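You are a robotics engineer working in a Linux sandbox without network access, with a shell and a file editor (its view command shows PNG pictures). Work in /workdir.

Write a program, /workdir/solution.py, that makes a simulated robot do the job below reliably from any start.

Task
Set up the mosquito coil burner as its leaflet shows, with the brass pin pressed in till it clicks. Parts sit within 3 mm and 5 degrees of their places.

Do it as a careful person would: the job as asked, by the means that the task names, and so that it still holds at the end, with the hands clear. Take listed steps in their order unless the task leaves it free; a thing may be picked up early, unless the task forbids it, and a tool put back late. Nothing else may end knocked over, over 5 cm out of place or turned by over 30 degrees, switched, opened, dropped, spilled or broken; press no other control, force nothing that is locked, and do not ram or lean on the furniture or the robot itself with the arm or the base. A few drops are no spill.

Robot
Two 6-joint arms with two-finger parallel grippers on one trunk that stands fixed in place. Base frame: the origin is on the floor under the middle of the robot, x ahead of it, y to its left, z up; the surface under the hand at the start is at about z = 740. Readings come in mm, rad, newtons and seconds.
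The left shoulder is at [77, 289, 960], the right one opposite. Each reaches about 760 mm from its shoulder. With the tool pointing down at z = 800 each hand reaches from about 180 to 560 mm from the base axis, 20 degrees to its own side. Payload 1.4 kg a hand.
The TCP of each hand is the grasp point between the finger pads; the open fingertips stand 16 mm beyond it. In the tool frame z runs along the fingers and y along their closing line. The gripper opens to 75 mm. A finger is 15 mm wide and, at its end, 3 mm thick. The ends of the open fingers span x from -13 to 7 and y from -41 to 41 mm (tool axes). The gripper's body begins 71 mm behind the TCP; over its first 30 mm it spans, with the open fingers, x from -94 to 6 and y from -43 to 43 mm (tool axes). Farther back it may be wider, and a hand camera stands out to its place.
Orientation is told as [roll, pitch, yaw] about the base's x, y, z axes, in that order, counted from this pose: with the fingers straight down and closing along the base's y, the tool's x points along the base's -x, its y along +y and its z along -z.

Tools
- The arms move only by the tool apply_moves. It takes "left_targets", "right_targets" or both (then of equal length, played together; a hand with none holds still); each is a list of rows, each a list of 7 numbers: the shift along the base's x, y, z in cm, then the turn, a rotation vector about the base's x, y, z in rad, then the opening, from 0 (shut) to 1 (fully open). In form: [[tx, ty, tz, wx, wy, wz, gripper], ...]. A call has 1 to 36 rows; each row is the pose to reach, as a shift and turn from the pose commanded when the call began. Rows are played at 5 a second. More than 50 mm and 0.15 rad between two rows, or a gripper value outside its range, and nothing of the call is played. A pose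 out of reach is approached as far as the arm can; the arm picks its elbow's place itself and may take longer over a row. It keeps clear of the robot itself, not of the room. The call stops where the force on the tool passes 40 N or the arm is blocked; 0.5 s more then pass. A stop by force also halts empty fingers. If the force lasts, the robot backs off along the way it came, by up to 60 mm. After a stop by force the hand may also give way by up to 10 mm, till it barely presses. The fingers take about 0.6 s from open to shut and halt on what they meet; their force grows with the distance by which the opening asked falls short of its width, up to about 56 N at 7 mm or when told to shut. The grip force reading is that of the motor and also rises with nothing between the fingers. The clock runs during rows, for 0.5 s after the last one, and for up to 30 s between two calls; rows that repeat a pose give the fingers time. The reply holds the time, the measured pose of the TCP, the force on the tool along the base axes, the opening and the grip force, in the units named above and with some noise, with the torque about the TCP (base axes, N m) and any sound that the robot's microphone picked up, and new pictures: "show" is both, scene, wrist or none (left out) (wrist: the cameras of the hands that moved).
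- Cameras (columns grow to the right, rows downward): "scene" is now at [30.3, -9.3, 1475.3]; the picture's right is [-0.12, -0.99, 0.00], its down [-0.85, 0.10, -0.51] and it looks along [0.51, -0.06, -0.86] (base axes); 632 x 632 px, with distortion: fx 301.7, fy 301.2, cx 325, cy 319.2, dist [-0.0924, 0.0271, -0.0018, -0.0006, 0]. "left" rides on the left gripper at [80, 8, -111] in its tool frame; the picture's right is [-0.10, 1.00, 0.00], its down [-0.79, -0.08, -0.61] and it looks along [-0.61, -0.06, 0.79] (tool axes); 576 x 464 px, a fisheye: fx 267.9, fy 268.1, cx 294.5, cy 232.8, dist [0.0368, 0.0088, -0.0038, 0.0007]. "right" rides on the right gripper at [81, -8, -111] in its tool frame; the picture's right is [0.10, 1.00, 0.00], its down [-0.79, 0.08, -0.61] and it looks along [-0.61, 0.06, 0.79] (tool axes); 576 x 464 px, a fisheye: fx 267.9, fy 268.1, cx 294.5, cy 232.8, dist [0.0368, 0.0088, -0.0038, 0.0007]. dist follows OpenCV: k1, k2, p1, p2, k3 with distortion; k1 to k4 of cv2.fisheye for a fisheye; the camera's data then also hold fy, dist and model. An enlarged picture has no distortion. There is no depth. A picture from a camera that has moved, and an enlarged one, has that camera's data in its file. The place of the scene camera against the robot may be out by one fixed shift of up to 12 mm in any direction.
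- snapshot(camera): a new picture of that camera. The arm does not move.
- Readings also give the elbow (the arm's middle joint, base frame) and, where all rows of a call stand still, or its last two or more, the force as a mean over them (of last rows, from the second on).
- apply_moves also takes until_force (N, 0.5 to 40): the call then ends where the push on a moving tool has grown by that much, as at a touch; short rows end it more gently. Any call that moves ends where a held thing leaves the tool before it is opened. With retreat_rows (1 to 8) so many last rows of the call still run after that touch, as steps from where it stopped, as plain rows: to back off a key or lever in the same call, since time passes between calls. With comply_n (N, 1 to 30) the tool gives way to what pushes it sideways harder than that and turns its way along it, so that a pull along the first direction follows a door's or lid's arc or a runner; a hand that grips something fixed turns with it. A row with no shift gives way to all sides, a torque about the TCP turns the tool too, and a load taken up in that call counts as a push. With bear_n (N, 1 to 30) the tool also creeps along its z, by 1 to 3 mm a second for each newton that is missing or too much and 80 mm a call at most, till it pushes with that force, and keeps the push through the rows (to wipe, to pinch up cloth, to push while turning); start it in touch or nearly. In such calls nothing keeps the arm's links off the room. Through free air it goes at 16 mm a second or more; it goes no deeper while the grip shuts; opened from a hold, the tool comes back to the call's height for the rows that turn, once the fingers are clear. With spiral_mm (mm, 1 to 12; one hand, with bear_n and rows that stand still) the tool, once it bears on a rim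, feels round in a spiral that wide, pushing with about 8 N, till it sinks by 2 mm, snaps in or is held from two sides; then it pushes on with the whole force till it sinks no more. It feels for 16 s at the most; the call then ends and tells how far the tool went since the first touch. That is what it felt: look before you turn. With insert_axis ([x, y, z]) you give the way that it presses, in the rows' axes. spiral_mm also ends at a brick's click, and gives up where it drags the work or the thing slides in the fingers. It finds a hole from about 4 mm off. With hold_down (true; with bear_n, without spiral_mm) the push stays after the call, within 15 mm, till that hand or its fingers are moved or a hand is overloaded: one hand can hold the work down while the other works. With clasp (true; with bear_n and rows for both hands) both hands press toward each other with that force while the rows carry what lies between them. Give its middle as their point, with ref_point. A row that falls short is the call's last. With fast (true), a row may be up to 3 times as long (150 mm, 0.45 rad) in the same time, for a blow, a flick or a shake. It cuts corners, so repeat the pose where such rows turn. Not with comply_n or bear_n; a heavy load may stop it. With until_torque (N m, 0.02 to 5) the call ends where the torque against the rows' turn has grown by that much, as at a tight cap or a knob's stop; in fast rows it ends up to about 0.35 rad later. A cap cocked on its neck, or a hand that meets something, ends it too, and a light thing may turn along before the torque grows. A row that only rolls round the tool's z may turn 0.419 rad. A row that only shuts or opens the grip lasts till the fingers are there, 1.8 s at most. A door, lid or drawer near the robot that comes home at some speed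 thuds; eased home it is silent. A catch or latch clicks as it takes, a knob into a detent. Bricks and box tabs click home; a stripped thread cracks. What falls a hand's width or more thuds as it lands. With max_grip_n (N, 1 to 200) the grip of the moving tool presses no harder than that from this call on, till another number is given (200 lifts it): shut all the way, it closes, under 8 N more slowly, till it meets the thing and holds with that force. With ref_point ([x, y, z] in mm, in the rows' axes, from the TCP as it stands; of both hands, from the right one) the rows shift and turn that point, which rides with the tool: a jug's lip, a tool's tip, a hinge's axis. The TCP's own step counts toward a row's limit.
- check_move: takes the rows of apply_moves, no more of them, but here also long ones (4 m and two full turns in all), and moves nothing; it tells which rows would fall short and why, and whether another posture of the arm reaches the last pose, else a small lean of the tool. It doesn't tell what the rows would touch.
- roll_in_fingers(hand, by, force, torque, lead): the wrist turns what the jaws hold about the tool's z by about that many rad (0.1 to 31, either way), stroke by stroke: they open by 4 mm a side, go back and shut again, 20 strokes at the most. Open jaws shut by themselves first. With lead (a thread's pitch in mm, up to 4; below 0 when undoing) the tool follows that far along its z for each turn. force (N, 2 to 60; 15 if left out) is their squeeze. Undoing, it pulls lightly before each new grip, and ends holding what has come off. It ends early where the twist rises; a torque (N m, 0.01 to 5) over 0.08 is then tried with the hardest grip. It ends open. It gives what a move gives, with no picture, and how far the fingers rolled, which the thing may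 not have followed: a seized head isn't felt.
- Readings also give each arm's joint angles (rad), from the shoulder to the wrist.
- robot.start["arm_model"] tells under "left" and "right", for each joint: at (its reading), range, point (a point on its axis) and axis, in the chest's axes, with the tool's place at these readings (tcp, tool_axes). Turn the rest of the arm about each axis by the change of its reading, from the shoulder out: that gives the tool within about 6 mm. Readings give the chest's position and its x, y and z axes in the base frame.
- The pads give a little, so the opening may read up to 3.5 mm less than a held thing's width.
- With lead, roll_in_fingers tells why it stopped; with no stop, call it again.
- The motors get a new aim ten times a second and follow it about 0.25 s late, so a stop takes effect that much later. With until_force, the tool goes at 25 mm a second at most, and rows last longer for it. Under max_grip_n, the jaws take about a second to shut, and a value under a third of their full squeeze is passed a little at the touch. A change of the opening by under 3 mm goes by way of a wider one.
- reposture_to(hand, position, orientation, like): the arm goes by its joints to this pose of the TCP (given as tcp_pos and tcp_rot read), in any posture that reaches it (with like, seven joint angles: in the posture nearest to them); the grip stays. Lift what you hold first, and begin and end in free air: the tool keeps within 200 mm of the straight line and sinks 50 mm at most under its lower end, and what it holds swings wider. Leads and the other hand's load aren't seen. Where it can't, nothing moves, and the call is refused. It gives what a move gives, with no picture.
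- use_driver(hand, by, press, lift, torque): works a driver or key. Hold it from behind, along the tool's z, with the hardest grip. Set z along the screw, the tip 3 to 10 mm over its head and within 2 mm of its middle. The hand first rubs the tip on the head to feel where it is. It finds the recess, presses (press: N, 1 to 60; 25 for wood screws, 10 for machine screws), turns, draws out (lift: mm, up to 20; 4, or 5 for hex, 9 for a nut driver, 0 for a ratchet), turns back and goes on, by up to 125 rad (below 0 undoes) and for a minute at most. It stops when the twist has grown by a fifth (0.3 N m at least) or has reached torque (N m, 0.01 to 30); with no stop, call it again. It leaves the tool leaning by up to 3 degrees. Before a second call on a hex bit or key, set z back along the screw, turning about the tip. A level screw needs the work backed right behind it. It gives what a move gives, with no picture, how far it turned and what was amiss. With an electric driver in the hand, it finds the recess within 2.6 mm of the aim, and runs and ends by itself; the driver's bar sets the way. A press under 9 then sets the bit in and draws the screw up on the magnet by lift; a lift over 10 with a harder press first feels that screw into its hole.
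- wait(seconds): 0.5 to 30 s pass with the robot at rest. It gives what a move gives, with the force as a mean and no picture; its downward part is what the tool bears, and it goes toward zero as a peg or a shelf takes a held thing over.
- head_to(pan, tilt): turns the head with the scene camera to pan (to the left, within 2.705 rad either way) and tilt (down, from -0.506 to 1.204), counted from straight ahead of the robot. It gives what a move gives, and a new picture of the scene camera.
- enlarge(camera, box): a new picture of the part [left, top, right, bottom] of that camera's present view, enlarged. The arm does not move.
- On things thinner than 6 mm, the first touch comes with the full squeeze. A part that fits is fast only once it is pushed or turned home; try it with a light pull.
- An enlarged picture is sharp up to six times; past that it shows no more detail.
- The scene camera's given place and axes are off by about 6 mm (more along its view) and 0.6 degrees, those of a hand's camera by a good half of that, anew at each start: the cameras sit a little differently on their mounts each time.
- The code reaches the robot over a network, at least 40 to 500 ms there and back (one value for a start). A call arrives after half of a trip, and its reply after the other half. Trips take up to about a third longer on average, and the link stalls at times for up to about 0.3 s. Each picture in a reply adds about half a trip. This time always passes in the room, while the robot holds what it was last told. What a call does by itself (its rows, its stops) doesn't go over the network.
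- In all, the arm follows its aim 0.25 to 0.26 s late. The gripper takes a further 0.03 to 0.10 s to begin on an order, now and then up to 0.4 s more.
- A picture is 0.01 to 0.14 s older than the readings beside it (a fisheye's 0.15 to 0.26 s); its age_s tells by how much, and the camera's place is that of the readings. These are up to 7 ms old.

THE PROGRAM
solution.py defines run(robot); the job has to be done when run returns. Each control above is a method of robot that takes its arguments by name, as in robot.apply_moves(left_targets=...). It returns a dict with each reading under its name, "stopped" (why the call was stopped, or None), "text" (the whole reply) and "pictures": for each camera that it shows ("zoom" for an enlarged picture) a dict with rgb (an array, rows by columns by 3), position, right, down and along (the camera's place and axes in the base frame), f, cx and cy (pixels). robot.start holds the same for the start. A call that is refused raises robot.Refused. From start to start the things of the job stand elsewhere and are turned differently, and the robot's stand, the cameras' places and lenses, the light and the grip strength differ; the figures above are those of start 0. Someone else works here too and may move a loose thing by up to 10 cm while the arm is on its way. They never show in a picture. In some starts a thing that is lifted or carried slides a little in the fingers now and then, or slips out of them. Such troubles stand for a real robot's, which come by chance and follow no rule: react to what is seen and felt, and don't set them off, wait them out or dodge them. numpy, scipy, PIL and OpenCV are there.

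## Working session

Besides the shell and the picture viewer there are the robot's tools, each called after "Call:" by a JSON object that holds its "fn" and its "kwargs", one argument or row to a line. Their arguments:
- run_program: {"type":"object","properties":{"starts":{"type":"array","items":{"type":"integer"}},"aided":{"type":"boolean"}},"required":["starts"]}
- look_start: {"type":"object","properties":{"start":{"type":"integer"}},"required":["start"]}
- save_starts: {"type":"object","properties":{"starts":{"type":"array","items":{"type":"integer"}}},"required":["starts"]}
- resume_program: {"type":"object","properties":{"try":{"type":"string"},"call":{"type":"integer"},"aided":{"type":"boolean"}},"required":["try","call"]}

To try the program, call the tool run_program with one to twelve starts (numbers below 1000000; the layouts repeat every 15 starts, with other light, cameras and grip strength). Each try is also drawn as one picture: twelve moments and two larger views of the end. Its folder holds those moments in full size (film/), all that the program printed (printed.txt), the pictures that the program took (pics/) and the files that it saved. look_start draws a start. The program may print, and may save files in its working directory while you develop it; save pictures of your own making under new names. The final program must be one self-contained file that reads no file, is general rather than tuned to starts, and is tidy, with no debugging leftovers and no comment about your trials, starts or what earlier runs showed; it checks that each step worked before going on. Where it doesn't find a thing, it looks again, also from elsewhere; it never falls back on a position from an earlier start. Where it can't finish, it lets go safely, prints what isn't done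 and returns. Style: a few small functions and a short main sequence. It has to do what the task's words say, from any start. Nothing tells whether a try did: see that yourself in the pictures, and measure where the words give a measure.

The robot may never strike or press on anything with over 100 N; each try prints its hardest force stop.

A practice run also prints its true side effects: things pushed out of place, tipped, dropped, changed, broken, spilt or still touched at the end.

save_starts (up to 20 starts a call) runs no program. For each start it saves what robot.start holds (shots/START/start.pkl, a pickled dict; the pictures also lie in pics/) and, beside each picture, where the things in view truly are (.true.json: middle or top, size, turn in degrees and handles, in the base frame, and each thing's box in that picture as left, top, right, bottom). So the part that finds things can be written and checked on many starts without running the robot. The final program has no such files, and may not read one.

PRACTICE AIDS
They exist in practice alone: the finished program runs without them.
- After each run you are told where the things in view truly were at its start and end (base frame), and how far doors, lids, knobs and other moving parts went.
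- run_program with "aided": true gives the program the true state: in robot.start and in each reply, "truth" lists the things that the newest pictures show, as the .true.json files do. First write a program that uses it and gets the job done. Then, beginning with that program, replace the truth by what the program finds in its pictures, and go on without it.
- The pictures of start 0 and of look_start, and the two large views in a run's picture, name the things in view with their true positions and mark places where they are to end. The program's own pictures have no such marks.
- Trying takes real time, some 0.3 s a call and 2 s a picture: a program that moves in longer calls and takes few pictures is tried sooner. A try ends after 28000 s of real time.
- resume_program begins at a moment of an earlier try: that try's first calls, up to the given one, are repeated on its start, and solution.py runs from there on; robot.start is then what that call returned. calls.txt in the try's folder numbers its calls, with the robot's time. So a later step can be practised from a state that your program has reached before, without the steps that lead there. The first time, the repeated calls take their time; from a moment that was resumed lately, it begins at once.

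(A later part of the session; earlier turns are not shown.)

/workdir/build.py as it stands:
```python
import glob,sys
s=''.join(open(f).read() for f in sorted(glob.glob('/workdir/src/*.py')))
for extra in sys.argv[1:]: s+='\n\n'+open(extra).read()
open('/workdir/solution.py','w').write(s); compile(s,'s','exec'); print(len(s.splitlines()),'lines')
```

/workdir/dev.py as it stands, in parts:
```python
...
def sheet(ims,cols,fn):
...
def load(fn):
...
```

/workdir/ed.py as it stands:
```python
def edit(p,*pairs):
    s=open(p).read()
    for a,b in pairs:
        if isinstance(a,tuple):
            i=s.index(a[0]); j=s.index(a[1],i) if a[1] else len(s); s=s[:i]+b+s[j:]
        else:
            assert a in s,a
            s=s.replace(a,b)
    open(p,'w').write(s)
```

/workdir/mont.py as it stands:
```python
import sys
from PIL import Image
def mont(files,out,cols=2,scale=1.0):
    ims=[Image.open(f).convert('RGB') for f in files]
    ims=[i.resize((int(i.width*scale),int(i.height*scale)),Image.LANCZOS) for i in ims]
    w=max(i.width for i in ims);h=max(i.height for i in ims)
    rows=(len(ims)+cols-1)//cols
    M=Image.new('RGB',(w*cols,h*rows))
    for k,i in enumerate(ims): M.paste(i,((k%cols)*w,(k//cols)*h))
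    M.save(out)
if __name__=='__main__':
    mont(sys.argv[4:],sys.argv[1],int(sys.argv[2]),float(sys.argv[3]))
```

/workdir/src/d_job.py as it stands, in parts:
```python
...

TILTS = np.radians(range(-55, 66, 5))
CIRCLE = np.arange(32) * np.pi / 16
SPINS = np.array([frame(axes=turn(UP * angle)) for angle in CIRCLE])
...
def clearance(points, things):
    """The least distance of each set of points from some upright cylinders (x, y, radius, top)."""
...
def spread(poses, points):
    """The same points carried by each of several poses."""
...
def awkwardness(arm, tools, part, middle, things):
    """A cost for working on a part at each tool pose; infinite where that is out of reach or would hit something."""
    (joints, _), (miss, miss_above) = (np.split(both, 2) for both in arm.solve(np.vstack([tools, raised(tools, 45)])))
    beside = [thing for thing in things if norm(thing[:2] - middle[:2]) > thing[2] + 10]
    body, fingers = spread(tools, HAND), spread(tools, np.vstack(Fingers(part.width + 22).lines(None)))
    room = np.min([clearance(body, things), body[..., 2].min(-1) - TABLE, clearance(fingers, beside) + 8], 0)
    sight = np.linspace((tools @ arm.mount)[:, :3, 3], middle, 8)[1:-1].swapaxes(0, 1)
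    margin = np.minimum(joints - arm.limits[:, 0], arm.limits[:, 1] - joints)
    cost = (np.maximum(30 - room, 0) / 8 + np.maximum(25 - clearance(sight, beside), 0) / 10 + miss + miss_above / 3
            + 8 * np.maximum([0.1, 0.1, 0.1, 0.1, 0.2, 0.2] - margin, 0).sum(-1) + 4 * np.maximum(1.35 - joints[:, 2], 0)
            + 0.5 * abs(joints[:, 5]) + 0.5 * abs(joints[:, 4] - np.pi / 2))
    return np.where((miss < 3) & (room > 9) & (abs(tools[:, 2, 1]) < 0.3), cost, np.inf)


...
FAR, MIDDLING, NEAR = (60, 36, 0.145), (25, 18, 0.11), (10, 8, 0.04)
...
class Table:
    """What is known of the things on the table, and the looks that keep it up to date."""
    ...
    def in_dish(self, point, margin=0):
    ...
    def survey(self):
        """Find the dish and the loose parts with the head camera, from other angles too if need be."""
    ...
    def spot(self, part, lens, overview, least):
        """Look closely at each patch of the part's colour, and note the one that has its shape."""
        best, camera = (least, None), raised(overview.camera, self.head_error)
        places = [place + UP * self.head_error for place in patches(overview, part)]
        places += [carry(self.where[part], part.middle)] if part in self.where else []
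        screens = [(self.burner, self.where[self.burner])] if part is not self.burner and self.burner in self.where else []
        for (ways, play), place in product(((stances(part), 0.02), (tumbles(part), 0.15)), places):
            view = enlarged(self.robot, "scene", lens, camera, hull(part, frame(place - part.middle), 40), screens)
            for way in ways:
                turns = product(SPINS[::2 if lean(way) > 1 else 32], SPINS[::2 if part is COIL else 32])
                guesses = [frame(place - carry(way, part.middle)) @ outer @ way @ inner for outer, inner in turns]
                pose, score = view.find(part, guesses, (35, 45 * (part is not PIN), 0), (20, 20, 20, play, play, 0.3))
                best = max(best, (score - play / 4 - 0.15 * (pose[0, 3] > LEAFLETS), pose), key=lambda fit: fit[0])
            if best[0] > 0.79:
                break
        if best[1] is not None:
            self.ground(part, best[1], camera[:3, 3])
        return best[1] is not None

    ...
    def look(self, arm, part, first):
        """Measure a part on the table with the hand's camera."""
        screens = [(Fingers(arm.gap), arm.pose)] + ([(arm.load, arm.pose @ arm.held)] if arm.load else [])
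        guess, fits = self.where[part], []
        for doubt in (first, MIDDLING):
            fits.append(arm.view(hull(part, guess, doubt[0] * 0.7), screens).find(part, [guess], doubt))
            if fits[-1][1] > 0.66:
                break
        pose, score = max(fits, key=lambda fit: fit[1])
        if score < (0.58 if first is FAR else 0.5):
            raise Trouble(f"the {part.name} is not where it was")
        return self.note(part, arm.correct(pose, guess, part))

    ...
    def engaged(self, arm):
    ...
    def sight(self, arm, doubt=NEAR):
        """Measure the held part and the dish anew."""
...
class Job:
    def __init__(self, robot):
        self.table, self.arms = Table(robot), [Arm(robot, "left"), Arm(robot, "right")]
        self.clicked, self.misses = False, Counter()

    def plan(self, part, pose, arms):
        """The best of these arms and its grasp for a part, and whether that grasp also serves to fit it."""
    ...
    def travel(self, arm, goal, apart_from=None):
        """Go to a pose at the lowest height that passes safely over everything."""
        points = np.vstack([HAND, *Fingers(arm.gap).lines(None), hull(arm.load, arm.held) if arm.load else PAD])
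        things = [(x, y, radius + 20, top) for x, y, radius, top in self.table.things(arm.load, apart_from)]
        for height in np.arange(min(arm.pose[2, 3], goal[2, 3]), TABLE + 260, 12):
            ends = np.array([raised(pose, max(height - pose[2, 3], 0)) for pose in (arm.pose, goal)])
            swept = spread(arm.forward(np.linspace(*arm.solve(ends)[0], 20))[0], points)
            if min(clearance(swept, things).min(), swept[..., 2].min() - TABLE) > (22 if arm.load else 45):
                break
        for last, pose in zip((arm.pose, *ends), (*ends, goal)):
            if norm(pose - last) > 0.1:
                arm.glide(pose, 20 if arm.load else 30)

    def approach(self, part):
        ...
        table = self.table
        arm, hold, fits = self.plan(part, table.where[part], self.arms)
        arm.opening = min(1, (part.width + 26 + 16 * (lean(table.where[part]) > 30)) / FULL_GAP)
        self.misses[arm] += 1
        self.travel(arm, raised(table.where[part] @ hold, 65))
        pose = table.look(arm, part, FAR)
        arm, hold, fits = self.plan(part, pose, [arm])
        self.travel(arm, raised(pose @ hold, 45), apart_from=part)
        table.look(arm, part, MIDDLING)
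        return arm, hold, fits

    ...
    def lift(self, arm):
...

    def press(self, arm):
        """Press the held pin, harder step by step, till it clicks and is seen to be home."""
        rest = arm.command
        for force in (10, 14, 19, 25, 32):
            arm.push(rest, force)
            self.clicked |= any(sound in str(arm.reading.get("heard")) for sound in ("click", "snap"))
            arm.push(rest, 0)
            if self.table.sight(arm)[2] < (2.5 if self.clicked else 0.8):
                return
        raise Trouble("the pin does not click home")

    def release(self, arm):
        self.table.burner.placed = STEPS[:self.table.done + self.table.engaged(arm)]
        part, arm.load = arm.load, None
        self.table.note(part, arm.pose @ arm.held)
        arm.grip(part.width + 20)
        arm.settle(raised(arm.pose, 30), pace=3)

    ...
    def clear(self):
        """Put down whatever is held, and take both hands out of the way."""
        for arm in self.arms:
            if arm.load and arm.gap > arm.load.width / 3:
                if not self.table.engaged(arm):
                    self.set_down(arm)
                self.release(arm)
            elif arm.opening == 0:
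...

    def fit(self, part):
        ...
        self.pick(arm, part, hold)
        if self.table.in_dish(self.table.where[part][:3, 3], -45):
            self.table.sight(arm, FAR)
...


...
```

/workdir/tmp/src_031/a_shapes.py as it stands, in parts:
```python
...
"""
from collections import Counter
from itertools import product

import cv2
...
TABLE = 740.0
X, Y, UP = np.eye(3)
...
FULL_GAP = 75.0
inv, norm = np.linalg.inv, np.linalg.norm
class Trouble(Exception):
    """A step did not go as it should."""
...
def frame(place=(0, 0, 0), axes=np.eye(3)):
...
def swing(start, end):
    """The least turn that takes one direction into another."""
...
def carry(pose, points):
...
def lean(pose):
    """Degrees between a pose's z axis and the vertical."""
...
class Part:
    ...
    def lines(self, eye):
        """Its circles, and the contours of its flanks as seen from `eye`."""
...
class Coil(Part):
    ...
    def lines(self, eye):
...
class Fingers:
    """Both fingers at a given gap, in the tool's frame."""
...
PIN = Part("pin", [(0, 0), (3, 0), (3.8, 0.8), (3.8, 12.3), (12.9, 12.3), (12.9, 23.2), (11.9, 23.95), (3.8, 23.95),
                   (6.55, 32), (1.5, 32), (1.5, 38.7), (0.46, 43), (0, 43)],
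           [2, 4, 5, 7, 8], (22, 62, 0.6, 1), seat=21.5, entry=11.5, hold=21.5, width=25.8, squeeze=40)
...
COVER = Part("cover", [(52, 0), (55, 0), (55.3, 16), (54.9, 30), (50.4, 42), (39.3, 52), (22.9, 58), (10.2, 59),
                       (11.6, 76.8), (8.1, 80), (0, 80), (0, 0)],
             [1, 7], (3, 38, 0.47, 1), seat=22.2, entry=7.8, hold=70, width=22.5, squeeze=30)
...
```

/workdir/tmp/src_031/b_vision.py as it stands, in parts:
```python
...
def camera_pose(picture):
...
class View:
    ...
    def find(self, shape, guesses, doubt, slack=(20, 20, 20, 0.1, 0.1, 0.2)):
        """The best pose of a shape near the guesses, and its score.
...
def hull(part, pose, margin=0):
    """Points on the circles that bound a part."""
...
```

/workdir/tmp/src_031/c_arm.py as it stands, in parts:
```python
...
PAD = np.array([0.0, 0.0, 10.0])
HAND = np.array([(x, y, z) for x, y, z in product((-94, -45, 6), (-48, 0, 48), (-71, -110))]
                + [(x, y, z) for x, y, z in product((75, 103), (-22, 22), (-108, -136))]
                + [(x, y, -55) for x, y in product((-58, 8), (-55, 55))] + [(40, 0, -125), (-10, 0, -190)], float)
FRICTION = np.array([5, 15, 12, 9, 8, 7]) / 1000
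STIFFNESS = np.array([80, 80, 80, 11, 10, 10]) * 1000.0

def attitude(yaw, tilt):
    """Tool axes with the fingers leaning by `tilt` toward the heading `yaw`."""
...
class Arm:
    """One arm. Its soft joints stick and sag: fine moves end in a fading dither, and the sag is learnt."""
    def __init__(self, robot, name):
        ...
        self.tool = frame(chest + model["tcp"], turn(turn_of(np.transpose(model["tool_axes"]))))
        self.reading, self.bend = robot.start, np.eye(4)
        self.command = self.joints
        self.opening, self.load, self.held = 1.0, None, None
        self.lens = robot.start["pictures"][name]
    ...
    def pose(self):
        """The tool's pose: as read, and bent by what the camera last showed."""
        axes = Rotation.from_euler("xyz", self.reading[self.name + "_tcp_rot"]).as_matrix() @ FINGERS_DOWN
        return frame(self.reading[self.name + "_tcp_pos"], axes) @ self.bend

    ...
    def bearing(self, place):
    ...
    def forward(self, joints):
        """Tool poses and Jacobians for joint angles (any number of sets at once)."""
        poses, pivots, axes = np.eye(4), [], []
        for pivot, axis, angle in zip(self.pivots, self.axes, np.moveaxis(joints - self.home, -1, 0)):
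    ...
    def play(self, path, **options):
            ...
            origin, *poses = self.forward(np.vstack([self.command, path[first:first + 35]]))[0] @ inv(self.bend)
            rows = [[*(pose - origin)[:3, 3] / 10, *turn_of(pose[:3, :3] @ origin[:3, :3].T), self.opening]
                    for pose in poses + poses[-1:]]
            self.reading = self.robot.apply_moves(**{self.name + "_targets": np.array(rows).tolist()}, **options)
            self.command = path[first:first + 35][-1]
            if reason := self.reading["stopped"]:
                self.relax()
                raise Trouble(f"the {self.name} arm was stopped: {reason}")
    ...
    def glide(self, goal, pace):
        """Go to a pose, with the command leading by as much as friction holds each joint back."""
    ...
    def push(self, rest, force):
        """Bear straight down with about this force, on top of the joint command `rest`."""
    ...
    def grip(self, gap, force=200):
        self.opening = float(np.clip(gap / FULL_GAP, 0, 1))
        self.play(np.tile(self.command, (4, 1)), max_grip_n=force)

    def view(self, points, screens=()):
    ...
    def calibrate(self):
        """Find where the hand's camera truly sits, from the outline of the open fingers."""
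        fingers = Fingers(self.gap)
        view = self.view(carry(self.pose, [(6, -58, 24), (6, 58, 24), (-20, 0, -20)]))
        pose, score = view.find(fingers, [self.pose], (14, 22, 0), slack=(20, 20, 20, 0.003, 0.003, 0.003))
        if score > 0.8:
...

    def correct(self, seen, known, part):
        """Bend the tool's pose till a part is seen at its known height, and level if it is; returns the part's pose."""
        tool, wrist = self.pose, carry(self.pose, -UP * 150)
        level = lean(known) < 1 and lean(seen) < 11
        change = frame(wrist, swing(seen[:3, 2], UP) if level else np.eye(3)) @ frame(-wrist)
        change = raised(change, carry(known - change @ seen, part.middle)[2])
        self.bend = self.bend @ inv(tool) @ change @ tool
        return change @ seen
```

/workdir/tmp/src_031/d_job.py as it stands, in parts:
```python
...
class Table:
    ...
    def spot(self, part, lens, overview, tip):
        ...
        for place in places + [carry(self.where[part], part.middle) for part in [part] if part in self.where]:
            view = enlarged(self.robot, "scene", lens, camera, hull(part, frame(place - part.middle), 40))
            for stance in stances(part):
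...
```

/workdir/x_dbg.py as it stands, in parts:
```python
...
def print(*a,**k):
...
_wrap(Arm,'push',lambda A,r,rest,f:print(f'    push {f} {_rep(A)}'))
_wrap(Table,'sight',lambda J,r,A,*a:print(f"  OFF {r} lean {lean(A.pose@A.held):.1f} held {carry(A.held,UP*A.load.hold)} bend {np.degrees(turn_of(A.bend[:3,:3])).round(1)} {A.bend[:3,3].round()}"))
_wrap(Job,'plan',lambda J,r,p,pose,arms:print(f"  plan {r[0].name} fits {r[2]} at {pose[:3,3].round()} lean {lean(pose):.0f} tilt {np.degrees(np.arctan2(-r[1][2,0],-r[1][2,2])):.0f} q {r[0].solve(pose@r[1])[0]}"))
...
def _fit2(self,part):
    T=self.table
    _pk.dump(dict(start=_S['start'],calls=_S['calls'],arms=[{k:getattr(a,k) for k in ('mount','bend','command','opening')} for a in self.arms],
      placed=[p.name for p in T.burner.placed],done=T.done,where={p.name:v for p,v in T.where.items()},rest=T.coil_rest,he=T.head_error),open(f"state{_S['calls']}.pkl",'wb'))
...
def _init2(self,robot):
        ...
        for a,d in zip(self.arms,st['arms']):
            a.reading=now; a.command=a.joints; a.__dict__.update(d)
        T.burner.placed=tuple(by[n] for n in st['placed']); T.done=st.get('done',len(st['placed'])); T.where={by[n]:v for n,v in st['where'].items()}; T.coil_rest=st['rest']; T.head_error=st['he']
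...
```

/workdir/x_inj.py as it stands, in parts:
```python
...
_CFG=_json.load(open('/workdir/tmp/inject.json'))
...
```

```bash
cd /workdir; cat > t20.py <<'E'
from dev import *
ims=[]
for s in (0,1,4,5,6):
    class R: start=pickle.load(open(f'shots/{s}/start.pkl','rb'))
    for name in ('left','right'):
        A=Arm(R,name); p=R.start['pictures']['scene']; cam=camera_pose(p)
        pts=carry(A.pose,np.vstack([HAND,*Fingers(75).lines(None)])); loc=carry(inv(cam),pts)
        K=np.array([[p['f'],0,p['cx']],[0,p['fy'],p['cy']],[0,0,1]])
        uv=cv2.projectPoints(loc,np.zeros(3),np.zeros(3),K,np.array(p['dist'],float))[0][:,0]
        c=np.clip(uv.mean(0).astype(int)-75,0,480); k=4
        im=cv2.resize(p['rgb'][c[1]:c[1]+150,c[0]:c[0]+150],None,fx=k,fy=k,interpolation=cv2.INTER_CUBIC)
        im=(255*(im/255.)**.55).astype(np.uint8)
        for u in uv: cv2.circle(im,tuple(((u-c+.5)*k).astype(int)),2,(255,0,0),-1)
        ims.append(im)
im=cv2.resize(R.start['pictures']['left']['rgb'],(600,600)); ims=ims[:5]+[(255*(im/255.)**.55).astype(np.uint8)]
sheet(ims,3,'tmp/h.jpg')
E
python3 t20.py
```

```text
(no output)
```

View /workdir/tmp/h.jpg

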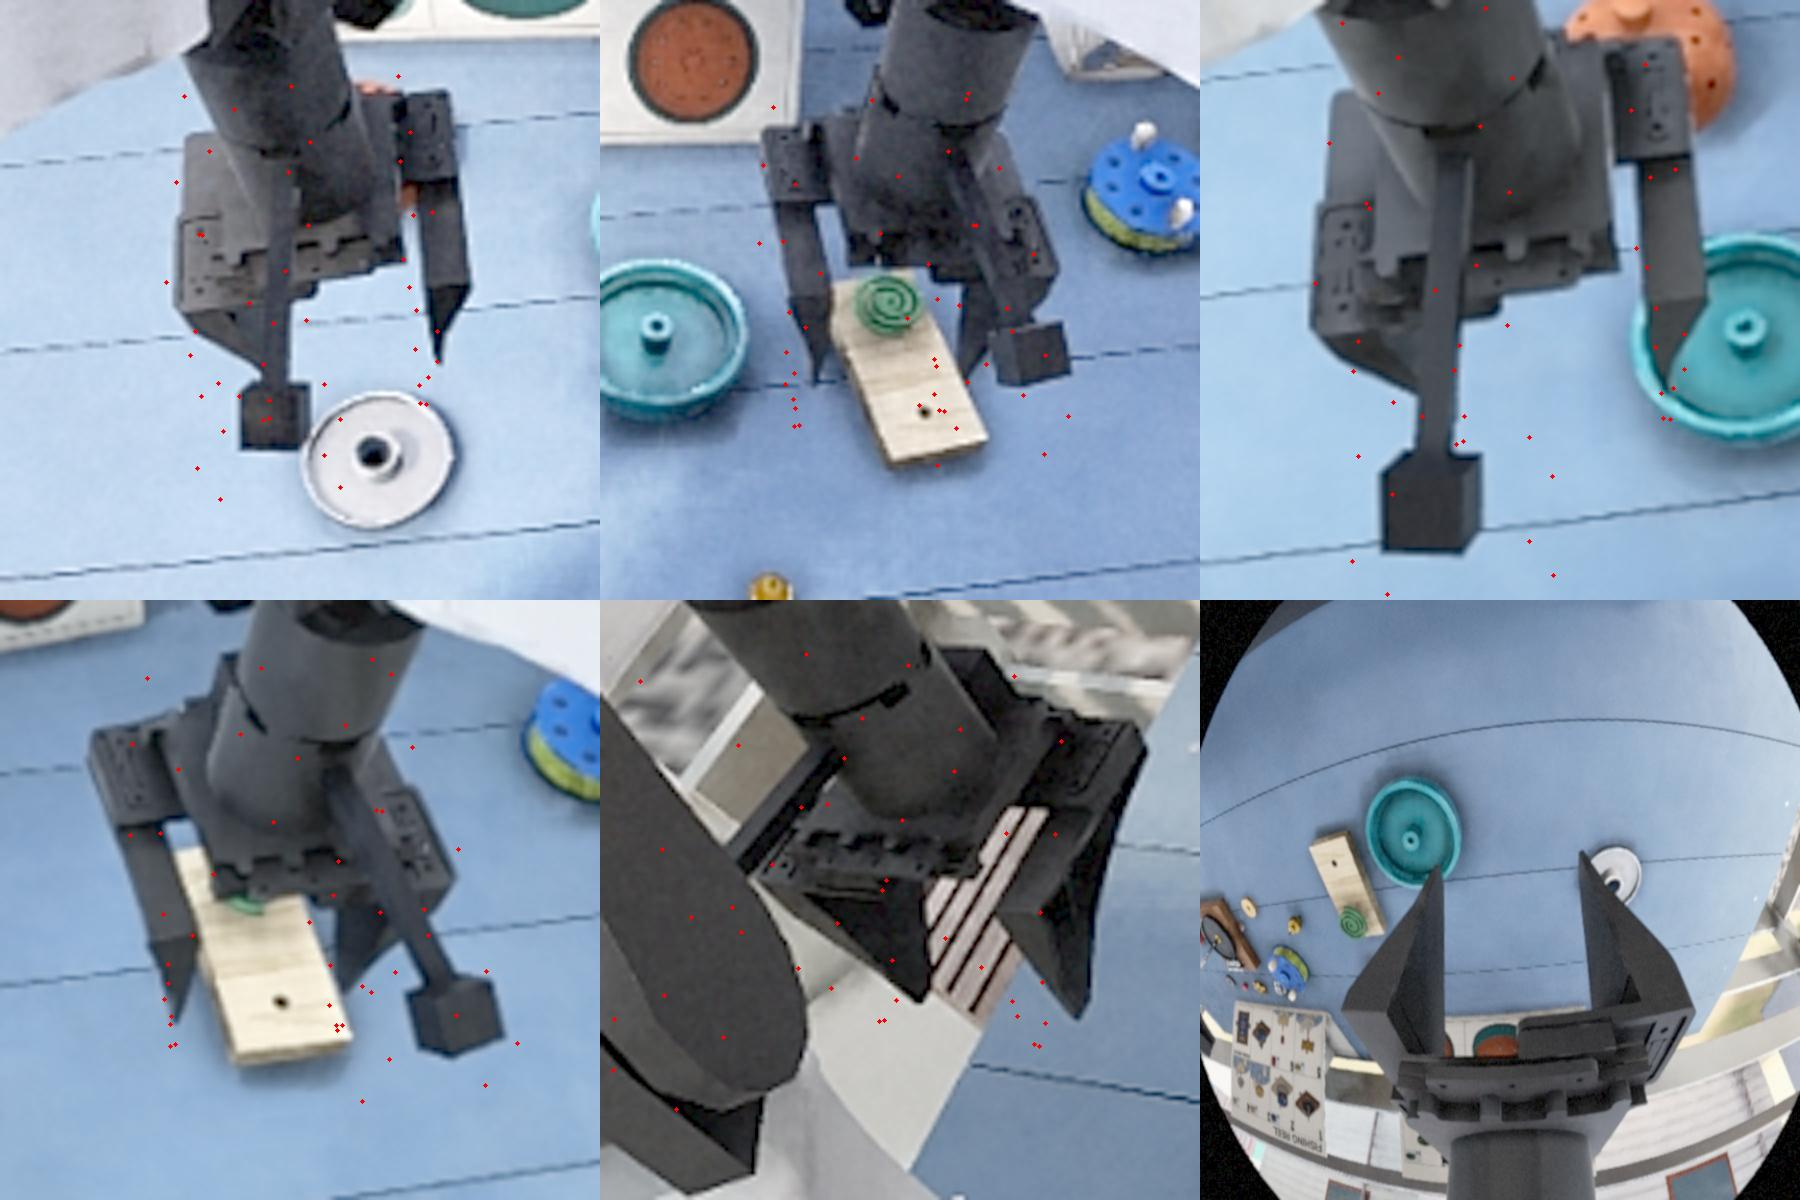

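```bash
cd /workdir; python3 - <<'E'
from ed import edit
edit('src/c_arm.py',
(('HAND = np.array(','FRICTION ='),'''BODY = np.array([(x, y, z) for x, y, z in product((-94, -45, 6), (-48, 0, 48), (-71, -110))]
                + [(x, y, z) for x, y, z in product((75, 103), (-22, 22), (-108, -136))]
                + [(40, 0, -125), (-10, 0, -190)], float)
FINGER = np.array([(x, y, z) for back, y, z in ((-5, 3, 16), (-28, 8, -11), (-42, 14, -26), (-65, 24, -50), (-92, 24, -85))
                   for x in (7, back / 2, back)])
'''),
('''def attitude(yaw, tilt):''','''def fingers(gap):
    """Points on the outsides of both fingers."""
    return np.vstack([(FINGER + Y * gap / 2) * [1, side, 1] for side in (-1, 1)])


def attitude(yaw, tilt):'''),
('self.reading, self.bend = robot.start, np.eye(4)','self.reading, self.shift, self.bend = robot.start, np.zeros(3), np.eye(4)'),
('self.opening, self.load, self.held = 1.0, None, None','self.opening, self.load, self.held, self.heard = FULL_GAP, None, None, ""'),
('''"""The tool's pose: as read, and bent by what the camera last showed."""''','''"""The tool's pose: as read, then shifted and bent by what the camera last showed."""'''),
('return frame(self.reading[self.name + "_tcp_pos"], axes) @ self.bend','return frame(self.shift + self.reading[self.name + "_tcp_pos"], axes) @ self.bend'),
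('poses, pivots, axes = np.eye(4), [], []','poses, pivots, axes = frame(self.shift), [], []'),
('origin[:3, :3].T), self.opening]','origin[:3, :3].T), self.opening / FULL_GAP]'),
('''            self.command = path[first:first + 35][-1]
''','''            self.command = path[first:first + 35][-1]
            self.heard += self.reading.get("heard") or ""
'''),
('''        self.opening = float(np.clip(gap / FULL_GAP, 0, 1))
''','''        self.opening = min(gap, FULL_GAP)
'''),
('''        fingers = Fingers(self.gap)
''',''),
('view.find(fingers, [self.pose]','view.find(Fingers(self.gap), [self.pose]'),
(('    def correct(self',None),'''    def correct(self, seen, known, part):
        """Bend and shift the tool's pose till a part is seen where it is known to be, unless it was moved.

        Returns the part's pose.
        """
        tool, wrist = self.pose, carry(self.pose, -UP * 150)
        level = lean(known) < 1 and lean(seen) < 11
        change = frame(wrist, swing(seen[:3, 2], UP) if level else np.eye(3)) @ frame(-wrist)
        shift = carry(known - change @ seen, part.middle)
        shift[:2] *= norm(shift[:2]) < 40
        self.bend, self.shift = self.bend @ inv(tool) @ change @ tool, self.shift + shift
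        return frame(shift) @ change @ seen
'''),
)
edit('src/d_job.py',
('''    body, fingers = spread(tools, HAND), spread(tools, np.vstack(Fingers(part.width + 22).lines(None)))
    room = np.min([clearance(body, things), body[..., 2].min(-1) - TABLE, clearance(fingers, beside) + 8], 0)
''','''    body, jaws = spread(tools, BODY), spread(tools, fingers(part.width + GAPE))
    room = np.min([clearance(body, things), body[..., 2].min(-1) - TABLE, clearance(jaws, beside) + 7], 0)
'''),
('''TILTS = np.radians(range(-55, 66, 5))
''','''GAPE = 20
TILTS = np.radians(range(-55, 66, 5))
'''),
('''        screens = [(self.burner, self.where[self.burner])] if part is not self.burner and self.burner in self.where else []
''',''),
('hull(part, frame(place - part.middle), 40), screens)','hull(part, frame(place - part.middle), 40))'),
('''            fits.append(arm.view(hull(part, guess, doubt[0] * 0.7), screens).find(part, [guess], doubt))
''','''            pose, score = arm.view(hull(part, guess, doubt[0] * 0.7), screens).find(part, [guess], doubt)
            fits.append((pose, score * (part is not self.burner or lean(pose) < 10)))
'''),
('np.vstack([HAND, *Fingers(arm.gap).lines(None), hull','np.vstack([BODY, fingers(arm.gap), hull'),
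('''        arm.opening = min(1, (part.width + 26 + 16 * (lean(table.where[part]) > 30)) / FULL_GAP)
''','''        arm.opening = part.width + GAPE
'''),
('''        arm, hold, fits = self.plan(part, pose, [arm])
''','''        arm, hold, fits = self.plan(part, pose, [arm])
        arm.opening = min(part.width + GAPE + 18 * abs(hold[2, 1]), FULL_GAP)
'''),
('arm.grip(part.width + 20)','arm.grip(max(part.width + GAPE, arm.gap + 12))'),
(('    def press(self, arm)','    def release('),'''    def press(self, arm):
        """Press the held pin, harder step by step, till it has clicked and is seen to be home."""
        rest = arm.command
        for force in (11, 14, 18, 24):
            with suppress(Trouble):
                arm.push(rest, force)
            arm.push(rest, 0)
            clicked = any(sound in hand.heard for sound, hand in product(("click", "snap"), self.arms))
            if self.table.sight(arm)[2] < (2.5 if clicked else 0.6) and (clicked or force > 15):
                return
        raise Trouble("the pin does not click home")

'''),
('        self.clicked, self.misses = False, Counter()\n','        self.misses = Counter()\n'),
('''        if not self.table.engaged(arm):
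            self.lift(arm)
            if not fits:''','''        if part is not PIN or not self.table.engaged(arm):
            self.lift(arm)
            if not fits:'''),
('''        if self.table.in_dish(self.table.where[part][:3, 3], -45):''','''        if part is PIN and self.table.in_dish(self.table.where[part][:3, 3], -45):'''),
)
edit('src/a_shapes.py',('from collections import Counter\n','from collections import Counter\nfrom contextlib import suppress\n'))
edit('x_dbg.py',("('mount','bend','command','opening')","('mount','bend','command','opening','shift','heard')"),
("{A.bend[:3,3].round()}\"))","{A.shift.round()}\"))"))
E
grep -h "heard" runs/03[12]*/log.txt | sed 's/call [0-9]*//' | sort | uniq -c | sort -rn | head; grep -h "push 1[0-9]" runs/0[23]*/log.txt | cut -c1-70 | head -40
```

```text
      9   !!  apply_moves heard snap stopped None
      1   !!  apply_moves heard thud stopped None
      1   !!  apply_moves heard None stopped stopped in row 9 (left hand): the arm was blocked (hand on something outside); the commanded pose is now the measured one
      1   !!  apply_moves heard None stopped stopped in row 7 (right hand): the held thing left the tool; the commanded pose is now the measured one
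      1   !!  apply_moves heard None stopped stopped in row 5 (left hand): the held thing left the tool; the commanded pose is now the measured one
      1   !!  apply_moves heard None stopped stopped in row 4 (left hand): the held thing left the tool; the commanded pose is now the measured one
      1   !!  apply_moves heard None stopped stopped in row 13 (left hand): the held thing left the tool; the commanded pose is now the measured one
    push 10 F [-0.4  0.2  9.1] gap 24.6 t 303.3 HEARD snap
    push 16 F [-2.  -0.1 16.5] gap 24.6 t 305.8
    push 10 F [0.3 0.1 9.2] gap 24.6 t 369.8
    push 16 F [-1.   0.6 13.3] gap 24.6 t 372.3
    push 10 F [ 0.2 -0.2  8.1] gap 24.6 t 441.9
    push 16 F [ 0.7  0.2 13.8] gap 24.6 t 444.4
    push 10 F [ 2.2 -0.4  9.7] gap 24.6 t 505.4
    push 16 F [ 0.2 -0.4 13.7] gap 24.6 t 507.9
    push 10 F [-0.3 -0.2  7.8] gap 24.6 t 568.9
    push 16 F [ 0.4 -0.4 15.3] gap 24.6 t 571.4
    push 10 F [1.8 1.5 9.4] gap 24.6 t 636.6
    push 16 F [ 0.3  0.9 14.6] gap 24.6 t 639.1
    push 10 F [0.  0.2 9.6] gap 24.6 t 701.0
    push 16 F [ 0.5  0.5 14.6] gap 24.6 t 703.5
    push 10 F [-2.2 -0.8  5.6] gap 24.6 t 763.0
    push 16 F [-0.1 -0.1 14.4] gap 24.6 t 765.5
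    push 10 F [-1.4 -0.1  9.1] gap 24.6 t 827.0
    push 16 F [ 0.7  1.3 16.4] gap 24.6 t 829.5
    push 10 F [2.1 0.9 9.3] gap 24.6 t 893.3
    push 16 F [-1.2 -1.7 12.7] gap 24.6 t 895.9
    push 10 F [ 0.9 -0.3  9.6] gap 24.6 t 958.0
    push 16 F [ 1.3  0.6 14.7] gap 24.6 t 960.5
    push 10 F [-0.6 -0.7  7.7] gap 24.4 t 617.4 HEARD snap
    push 10 F [1.2 1.1 8.7] gap 24.6 t 200.2 HEARD snap
    push 10 F [1.1 1.  7.6] gap 24.7 t 194.8 HEARD snap
    push 10 F [-0.2  0.3  8.9] gap 24.6 t 334.9 HEARD snap
    push 10 F [0.7 0.9 7.4] gap 24.7 t 252.9 HEARD snap
    push 10 F [0.8 1.4 9. ] gap 24.8 t 216.7 HEARD snap
    push 10 F [-0.3  0.6  6.2] gap 24.6 t 195.1 HEARD snap
    push 10 F [-0.8  1.4  8.9] gap 24.8 t 285.1 HEARD snap
    push 10 F [ 1.1 -0.9  6.7] gap 24.7 t 202.0 HEARD snap
    push 10 F [0.5 0.1 7.1] gap 24.5 t 192.5 HEARD snap
    push 10 F [0.2 0.2 8. ] gap 24.8 t 209.4 HEARD snap
    push 10 F [3.2 3.  4.6] gap 24.4 t 215.9 HEARD snap
    push 10 F [0.6 0.5 6.5] gap 24.8 t 212.2 HEARD snap
    push 10 F [-0.9  0.1 10.7] gap 24.8 t 331.5 HEARD snap
    push 10 F [1.5 0.3 8.7] gap 24.8 t 188.0 HEARD snap
    push 10 F [0.  0.4 8.8] gap 25.8 t 289.7
    push 10 F [ 0.4 -0.2  7.4] gap 24.6 t 364.7 HEARD snap
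    push 10 F [ 0.  -0.9  8.9] gap 24.4 t 594.9
```

```bash
cd /workdir; grep -c snap runs/03[12]*/log.txt; grep -n -B8 -A22 "^press" runs/032_start31/log.txt | sed 's/  */ /g; s/\[ /[/g' | cut -c1-150; grep -h -B1 "^press" runs/02[6-9]*/log.txt runs/03*/log.txt | grep OFF | cut -c1-60; echo; grep -h -A5 "^press" runs/02[6-9]*/log.txt runs/03*/log.txt -A6| grep OFF | cut -c1-60
```

```text
runs/031_start25/log.txt:2
runs/031_start27/log.txt:2
runs/031_start29/log.txt:2
runs/031_start37/log.txt:2
runs/031_start39/log.txt:0
runs/031_start43/log.txt:2
runs/032_start30/log.txt:2
runs/032_start31/log.txt:2
runs/032_start32/log.txt:2
runs/032_start33/log.txt:2
331- settle [394. 42. 795.4] miss [-0. 0.2 0.1] F [-0.5 -0.2 -0.1] gap 24.4 t 585.5
332- #137 pin 0.74 at [397.1 47.7 767.4] lean 0.5 moved [-0.1 -0. 0.3] 0.1s
333- #138 dish 0.70 at [397.7 47.7 740.3] lean 0.7 moved [0.4 0.1 0.3] 0.1s
334- OFF [-0.32 -0.09 5.67] lean 1.1 held [1.54 -0.39 9.07] bend [-1.4 0.8 -0.9] [-1. 4. 1.]
335- settle [392.5 43.1 788.6] miss [-0.2 -0.4 3.4] F [-0.2 -1.7 0.2] gap 24.4 t 591.3
336- #139 pin 0.74 at [395.6 48.3 764.3] lean 0.4 moved [-0.2 0. 0.4] 0.0s
337- #140 dish 0.71 at [396. 48.3 740. ] lean 0.3 moved [0.1 -0.3 0. ] 0.2s
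338- OFF [-0.5 -0.08 2.73] lean 0.4 held [1.74 -0.42 8.72] bend [-1.5 1. -1. ] [-0. 4. 2.]
339:press ['left']
340- push 10 F [0. -0.9 8.9] gap 24.4 t 594.9
341- push 0 F [-1.5 1. -0.3] gap 24.4 t 597.5
342- #141 pin 0.70 at [396.1 48.3 761. ] lean 0.2 moved [0.1 -0. -0.1] 0.1s
343- #142 dish 0.72 at [396.6 48.4 739.8] lean 0.3 moved [-0.2 -0.2 -0.2] 0.2s
344- OFF [-0.4 -0.12 -0.32] lean 0.4 held [1.68 -0.41 8.85] bend [-1.3 0.9 -0.9] [-1. 3. 1.]
345-release ['left']
346- grip (45.8,) force 0.0 F [-1.4 1.3 -0.2] gap 45.5 t 600.5
347- settle [392.6 42.9 819.6] miss [0.6 -0.7 0.9] F [0. -0.7 -0.1] gap 45.5 t 606.2
348-check ['left', 'pin']
349- #143 dish 0.72 at [395.6 48.4 740.4] lean 0.7 moved [-0.2 0.1 0.4] 0.2s
350- #144 pin 0.80 at [397.2 46.4 760.4] lean 0.9 moved [-0.2 -0.2 -1.1] 0.1s
351- CHECK [-0.37 0.14 -1.08] 0.9 0.8
352-clear []
353- glide [394.3 41.1 868.1] miss [0. 1.1 -0.1] F [-0.1 0.9 0.6] gap 45.5 t 608.9
354- glide [200. 480. 960.] miss [2.5 1.1 1.1] F [0. -0.8 0.4] gap 45.5 t 616.2
355-FIT coil after call 268
356-survey []
357- #145 dish 0.85 at [385. 61.7 740.5] lean 0.6 moved [-21. -6.3 1. ] 0.3s
358- #146 coil 0.94 at [508. -299.5 770.4] lean 0.5 moved [-14. 4.5 17.4] 0.5s
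359- #147 cover 0.85 at [602.5 92.2 730. ] lean 1.3 moved [0.5 6.2 14.5] 0.2s
360- plan right fits True at [508. -300. 770.] lean 0 tilt 20 q [0. 0.75 1.62 0.46 1.53 0.04]
361- glide [504.6 -297.6 847.3] miss [1.2 1.6 2.5] F [1.1 0.3 0.2] gap 74.6 t 625.8
  OFF [-0.29 -0.16  4.25] lean 0.2 held [-0.14  0.43  8.76] 
  OFF [-1.13 -1.01  4.15] lean 1.3 held [ 0.63 -0.12  7.13] 
  OFF [-0.24  0.2   3.47] lean 0.0 held [ 1.82 -0.07 10.79] 
  OFF [-0.61  0.31  3.39] lean 0.1 held [-0.91  0.14  9.93] 
  OFF [-0.36 -0.41  3.9 ] lean 0.3 held [-0.8  -0.04  8.61] 
  OFF [-0.52  0.63  4.38] lean 0.3 held [ 0.48 -0.37  8.82] 
  OFF [-0.22 -0.01  1.3 ] lean 2.2 held [-1.19 -0.18 10.01] 
  OFF [-0.5  -0.08  2.73] lean 0.4 held [ 1.74 -0.42  8.72] 
  OFF [-0.26  0.31  3.89] lean 0.2 held [ 2.65  0.03 10.21] 
  OFF [-0.19  0.31  5.01] lean 0.1 held [0.49 0.26 9.96] ben

  OFF [ 0.18  0.53 -1.35] lean 0.9 held [ 1.14  0.22 11.23] 
  OFF [-0.26 -0.19 -0.41] lean 0.1 held [ 0.54 -0.01  8.35] 
  OFF [-0.37 -0.3  -0.33] lean 0.2 held [ 2.83 -0.09 10.6 ] 
  OFF [-0.4   0.73 -0.14] lean 0.4 held [ 0.1   0.29 10.96] 
  OFF [ 0.14  0.21 -0.94] lean 0.2 held [ 0.77 -0.06  9.41] 
  OFF [ 0.1   0.29 -0.78] lean 0.4 held [-0.72  0.02  9.16] 
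  OFF [-0.11 -0.15 -0.58] lean 0.2 held [ 1.8   0.4  10.38] 
  OFF [-0.32  0.27 -0.53] lean 0.6 held [0.04 0.26 9.23] ben
  OFF [-1.17  0.89 -0.03] lean 0.3 held [0.21 0.2  8.6 ] ben
  OFF [-0.63  0.53 -0.28] lean 0.3 held [0.4  0.01 8.9 ] ben
  OFF [-0.25 -0.1  -0.64] lean 0.4 held [-0.2   0.45  8.86] 
  OFF [-1.26 -1.08 -0.1 ] lean 1.3 held [ 0.71 -0.12  7.01] 
  OFF [-0.23  0.17 -0.47] lean 0.0 held [ 1.82 -0.06 10.83] 
  OFF [-0.57  0.26 -0.34] lean 0.3 held [-0.97  0.13  9.99] 
  OFF [-0.38 -0.41  0.19] lean 0.3 held [-0.75 -0.04  8.53] 
  OFF [-0.72  0.86  1.28] lean 0.3 held [ 0.6  -0.33  8.66] 
  OFF [-0.6  -0.11  0.14] lean 2.3 held [-0.96 -0.18  9.75] 
  OFF [-0.4  -0.12 -0.32] lean 0.4 held [ 1.68 -0.41  8.85] 
  OFF [-0.8   1.22  0.13] lean 0.8 held [3.18 0.17 9.6 ] ben
  OFF [-0.5   0.8  -0.14] lean 0.4 held [0.79 0.29 9.6 ] ben
```

```bash
cd /workdir; grep -n -B12 -A6 "heard snap" runs/032_start31/log.txt | sed 's/  */ /g; s/\[ /[/g' | cut -c1-150; d=runs/032_start31; python3 mont.py tmp/m.jpg 3 1 $d/v139.jpg $d/v141.jpg $d/v144.jpg runs/032_start30/v097.jpg runs/032_start30/v095.jpg runs/032_start30/v100.jpg
```

```text
427- settle [388.7 27.9 827.1] miss [1.2 1.7 0.9] F [0.8 0. -0.2] gap 50.6 t 742.7
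428- #167 coil 0.87 at [394.8 34.9 811.4] lean 0.4 moved [0.1 0.2 -0.2] 0.1s
429- #168 dish 0.81 at [392.9 33.5 739.6] lean 0.1 moved [-0.5 0.5 -0.4] 0.3s
430- OFF [1.94 1.38 19.25] lean 0.4 held [-1.96 -0.1 15.71] bend [2.6 -0.8 -2.2] [4. -7. -2.]
431- settle [388. 28.4 827.3] miss [-0.3 -0.6 -2.3] F [0. -1.1 0.5] gap 50.6 t 747.6
432- #169 coil 0.87 at [392.5 33.2 808.2] lean 0.1 moved [0.1 0.1 -0.1] 0.1s
433- #170 dish 0.80 at [392.9 33.8 740.2] lean 0.2 moved [0.2 0.1 0.2] 0.2s
434- OFF [-0.46 -0.4 15.41] lean 0.3 held [-2.07 -0.07 15.85] bend [2.7 -0.6 -2.2] [4. -7. -2.]
435- settle [388.1 27.8 815.3] miss [0. -0.2 0.6] F [1.1 0.2 -0.8] gap 50.6 t 755.1
436- #171 coil 0.87 at [392.9 32.8 799.3] lean 0.1 moved [-0.1 -0.1 0.1] 0.1s
437- #172 dish 0.80 at [393. 33.2 740.1] lean 0.1 moved [0.1 -0. 0.1] 0.2s
438- OFF [-0.13 -0.43 6.6 ] lean 0.1 held [-2. -0.08 15.77] bend [2.7 -0.7 -2.2] [4. -7. -2.]
439: !! call 332 apply_moves heard snap stopped None
440- settle [388.2 28.1 808.3] miss [-0.4 -0.6 3.6] F [-0.9 -0.3 0.8] gap 50.6 t 761.1 HEARD snap
441- #173 coil 0.87 at [392.6 32.8 795.2] lean 0.1 moved [0. 0. -0.] 0.1s
442- #174 dish 0.80 at [392.9 33.4 739.9] lean 0.1 moved [-0.1 -0. -0.1] 0.2s
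443- OFF [-0.18 -0.66 2.67] lean 0.2 held [-2.02 -0.07 15.79] bend [2.6 -0.7 -2.1] [4. -7. -2.]
444-release ['right']
445- grip (70.5,) force 0.1 F [0.1 0. -0.2] gap 70.6 t 764.2
```

```bash
cd /workdir; python3 - <<'E'
from ed import edit
edit('src/d_job.py',
(('    def press(self, arm)','    def release('),'''    def press(self, arm):
        """Press the held pin, harder step by step, till it is heard to click and seen to be home."""
        rest = arm.command
        for force in (14, 20, 27):
            with suppress(Trouble):
                arm.push(rest, force)
            arm.push(rest, 0)
            clicked = any(sound in hand.heard for sound, hand in product(("click", "snap"), self.arms))
            if self.table.sight(arm)[2] < 2.5 and clicked:
                return
        raise Trouble("the pin does not click home")

'''))
s=open('x_inj.py').read()
s+='''
_check=Table.check
def _check2(self,arm,part):
    try: _check(self,arm,part)
    finally:
        if part is COVER and _CFG.get('headcheck'):
            J=_S['job']
            arm.glide(frame(arm.pose[:3,3],attitude(arm.bearing(arm.pose[:3,3]),0.45)),20)
            try: self.look(arm,self.burner,MIDDLING); _check(self,arm,part)
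            except Trouble as e: print('second',e)
            J.clear(); self.survey(); raise SystemError('stop here')
Table.check=_check2
_i3=Job.__init__
def _init3(self,robot): _i3(self,robot); _S['job']=self
Job.__init__=_init3
'''
open('x_inj.py','w').write(s)
edit('x_dbg.py',("a.__dict__.update(d)","a.__dict__.update(d); a.opening*=75 if 0<a.opening<=1 else 1"))
E
echo '{"offset":{"cover":[0,4.5,0]},"headcheck":1}' > tmp/inject.json; python3 build.py x_dbg.py x_inj.py; cp runs/031_start43/state164.pkl tmp/resume.pkl
```

```text
1097 lines
```

Call:
{"fn": "resume_program", "kwargs": {
  "try": "runs/031_start43",
  "call": 164
}}

```text
start 43: the program ran to its end; ended at 448 s after 65 calls; force stops 0; side effects: none; picture: runs/033_start43/film.png
truly, at the start (base frame, mm): burner dish middle [419.0, 19.0, 756.0], turned 50.0 degrees; ash pan middle [506.0, 227.0, 750.0], turned -116.0 degrees; mosquito coil middle [475.0, -178.0, 778.0], turned -84.0 degrees; burner cover middle [716.0, 66.0, 780.0], turned -73.0 degrees; coil pin middle [596.0, -258.0, 761.0], turned -130.0 degrees; coil rest middle [440.0, -182.0, 761.0], turned -84.0 degrees; new drag disc middle [520.0, -480.0, 744.0], turned -90.0 degrees
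truly, at the end (base frame, mm): burner dish middle [420.0, 19.0, 756.0], turned 50.0 degrees; ash pan middle [420.0, 19.0, 762.0], turned -144.0 degrees; mosquito coil middle [420.0, 19.0, 795.0], turned -73.0 degrees; burner cover middle [420.0, 20.0, 802.0], turned -93.0 degrees; coil pin middle [420.0, 19.0, 782.0], turned -93.0 degrees; new drag disc middle [520.0, -480.0, 744.0], turned -90.0 degrees; coil rest middle [439.0, -181.0, 761.0], turned -83.0 degrees
Traceback (most recent call last):
  File "solution.py", line 1028, in _fit2
    return _fit(self,part)
  File "solution.py", line 944, in fit
    self.table.check(arm, part)
    ~~~~~~~~~~~~~~~~^^^^^^^^^^^
  File "solution.py", line 1093, in _check2
    J.clear(); self.survey(); raise SystemError('stop here')
                              ^^^^^^^^^^^^^^^^^^^^^^^^^^^^^^
SystemError: stop here
```

```bash
cd /workdir; awk '/^insert/{f=1} f' runs/033_start43/log.txt | sed 's/  */ /g; s/\[ /[/g' | cut -c1-150 | grep -v glide | tail -70
```

```text
 #13 dish 0.63 at [417. 21. 741.5] lean 0.6 moved [-1.4 1.1 1.5] 0.1s
 #14 dish 0.68 at [416.9 21. 741.4] lean 0.6 moved [-1.5 1.1 1.4] 0.3s
 OFF [7.35 -3.83 64.91] lean 0.5 held [-1.05 -0.11 8.63] bend [-0. 5. -1.1] [-2. 18. 2.]
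 settle [412.2 29.3 849.5] miss [0.3 0.5 4.7] F [-0.4 0.2 -1.2] gap 22.3 t 392.0
 #15 cover 0.76 at [419.2 24.6 780.9] lean 0.5 moved [-0.1 0.1 0.1] 0.1s
 #16 dish 0.55 at [410.8 21.4 745. ] lean 1.7 moved [-7.6 1.6 5. ] 0.1s
 #17 dish 0.76 at [409.1 28.2 749.7] lean 0.6 moved [-9.3 8.3 9.7] 0.4s
 OFF [10.33 -3.74 8.91] lean 0.1 held [-1.08 -0.09 8.44] bend [0. 5.6 -1.2] [9. 8. -6.]
 settle [412.3 29.2 849.4] miss [1.6 -0.4 2.6] F [-0.7 0.5 -1.5] gap 22.3 t 397.6
 #18 cover 0.75 at [420.5 23.6 778.5] lean 0.3 moved [0. -0. -0.2] 0.0s
 #19 dish 0.77 at [417.9 19.2 740.1] lean 0.1 moved [-0.5 -0.7 0.1] 0.1s
 OFF [2.53 4.39 16.25] lean 0.4 held [-1.06 -0.12 8.7 ] bend [0. 5.5 -1.1] [9. 9. -7.]
 settle [412.1 29.4 849.5] miss [0.9 0. 0.7] F [-0.6 0.2 -1.9] gap 22.3 t 402.1
 #20 cover 0.76 at [419.3 24.4 776.8] lean 0.2 moved [-0. 0. 0.1] 0.0s
 #21 dish 0.78 at [418.3 19.8 739.5] lean 0.3 moved [-0.1 -0.1 -0.5] 0.1s
 OFF [0.85 4.7 15.1 ] lean 0.5 held [-1.07 -0.11 8.5 ] bend [-0.1 5.3 -1. ] [8. 9. -7.]
 settle [412.3 29.3 849.4] miss [-0.4 -0.4 0.9] F [0.3 -0.2 -1.8] gap 22.3 t 406.5
 #22 cover 0.76 at [418.3 23.9 776.9] lean 0.2 moved [0. 0. -0.1] 0.1s
 #23 dish 0.79 at [418.6 20.2 739.9] lean 0.1 moved [0.2 0.4 -0.1] 0.1s
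 OFF [-0.33 3.75 14.84] lean 0.1 held [-1.06 -0.11 8.59] bend [-0. 5.3 -1.1] [8. 9. -7.]
 settle [412.2 29.3 849.5] miss [-0.4 0.1 0.3] F [0.3 0.5 -1.9] gap 22.3 t 410.9
 #24 cover 0.76 at [418. 24.4 776.3] lean 0.0 moved [-0. -0. 0.] 0.0s
 #25 dish 0.78 at [418. 19.6 740.1] lean 0.0 moved [-0.4 -0.2 0.1] 0.1s
 OFF [-0.07 4.79 14.02] lean 0.1 held [-1.06 -0.06 8.56] bend [-0. 5.3 -1.1] [8. 9. -7.]
 settle [412.2 29.3 837.4] miss [0.3 -2.9 2.9] F [0. -0.5 -2.6] gap 22.3 t 418.3
 #26 cover 0.66 at [418.4 21. 766.7] lean 0.8 moved [-0.6 0.6 -0.3] 0.0s
 #27 dish 0.79 at [418.4 19.9 740.2] lean 0.3 moved [0. 0.1 0.2] 0.1s
 OFF [0.11 1.07 4.3 ] lean 1.1 held [-1.21 0.11 9.39] bend [0.1 5.4 -1.2] [9. 10. -7.]
 settle [411.4 29.7 834.7] miss [1.2 -2.3 2.3] F [0.2 -1. -1.6] gap 22.3 t 423.1
 #28 cover 0.65 at [420.1 21.3 763.5] lean 0.6 moved [0.1 -0.1 -0. ] 0.0s
 #29 dish 0.80 at [419. 20.3 740. ] lean 0.2 moved [0.6 0.4 -0. ] 0.1s
 OFF [1.14 0.92 1.34] lean 0.4 held [-1.25 -0.08 9.49] bend [0. 5.6 -1.2] [9. 9. -6.]
release ['left']
 grip (42.5,) force 0.1 F [-1.2 0.5 -0.2] gap 42.3 t 425.7
 settle [413.7 25.5 869.7] miss [5.9 -5.8 11.5] F [0.3 0.8 1. ] gap 42.3 t 431.6
check ['left', 'cover']
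 #30 dish 0.65 at [417.3 18.5 741.2] lean 0.9 moved [-1.1 -1.3 1.2] 0.1s
 #31 dish 0.76 at [417. 18.7 741.1] lean 1.0 moved [-1.4 -1.1 1.1] 0.2s
 #32 cover 0.62 at [419.8 20.1 760.7] lean 2.3 moved [1.4 0.3 -1.5] 0.1s
 CHECK [3.44 -1.61 -1.53] 2.3 0.62
 #33 dish 0.58 at [429.8 8.8 733.5] lean 18.8 moved [11.4 -11.1 -6.5] 0.3s
 #34 dish 0.55 at [430.2 10.5 734.3] lean 17.5 moved [11.8 -9.4 -5.7] 0.3s
second the dish is not where it was
clear []
survey []
 #35 dish 0.87 at [418.9 19.7 739. ] lean 0.3 moved [0.5 -0.2 -1. ] 0.2s
 #36 cover 0.76 at [424.5 21.1 752.7] lean 0.5 moved [-11.5 -2.9 49.6] 0.1s
 #37 cover 0.74 at [425.2 21.3 751.6] lean 0.5 moved [5.9 0.3 -11.9] 0.1s
 #38 cover 0.72 at [421.8 21.2 754.9] lean 8.1 moved [-5.9 -2.8 51. ] 0.2s
 #39 cover 0.67 at [432.5 17.1 748.2] lean 23.9 moved [12.8 -6.9 41.6] 0.2s
 #40 cover 0.72 at [435.7 16. 751.1] lean 37.4 moved [23.2 -8. 40.4] 0.2s
 #41 cover 0.76 at [420.4 21.2 757.4] lean 5.5 moved [9.4 0.3 -7. ] 0.2s
 #42 cover 0.66 at [430.8 26.8 747.8] lean 21.6 moved [27.7 5.8 -19.2] 0.2s
 #43 cover 0.71 at [432.2 29.1 750.3] lean 33.1 moved [36.4 8.2 -20.9] 0.2s
Traceback (most recent call last):
 File "solution.py", line 1045, in run
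 try: _run(_Proxy(robot))
 ~~~~^^^^^^^^^^^^^^^
 File "solution.py", line 955, in run
 job.fit(job.table.loose[0])
 ~~~~~~~^^^^^^^^^^^^^^^^^^^^
 File "solution.py", line 1028, in _fit2
 return _fit(self,part)
 File "solution.py", line 944, in fit
 self.table.check(arm, part)
 ~~~~~~~~~~~~~~~~^^^^^^^^^^^
 File "solution.py", line 1093, in _check2
 J.clear(); self.survey(); raise SystemError('stop here')
 ^^^^^^^^^^^^^^^^^^^^^^^^^^^^^^
SystemError: stop here
```

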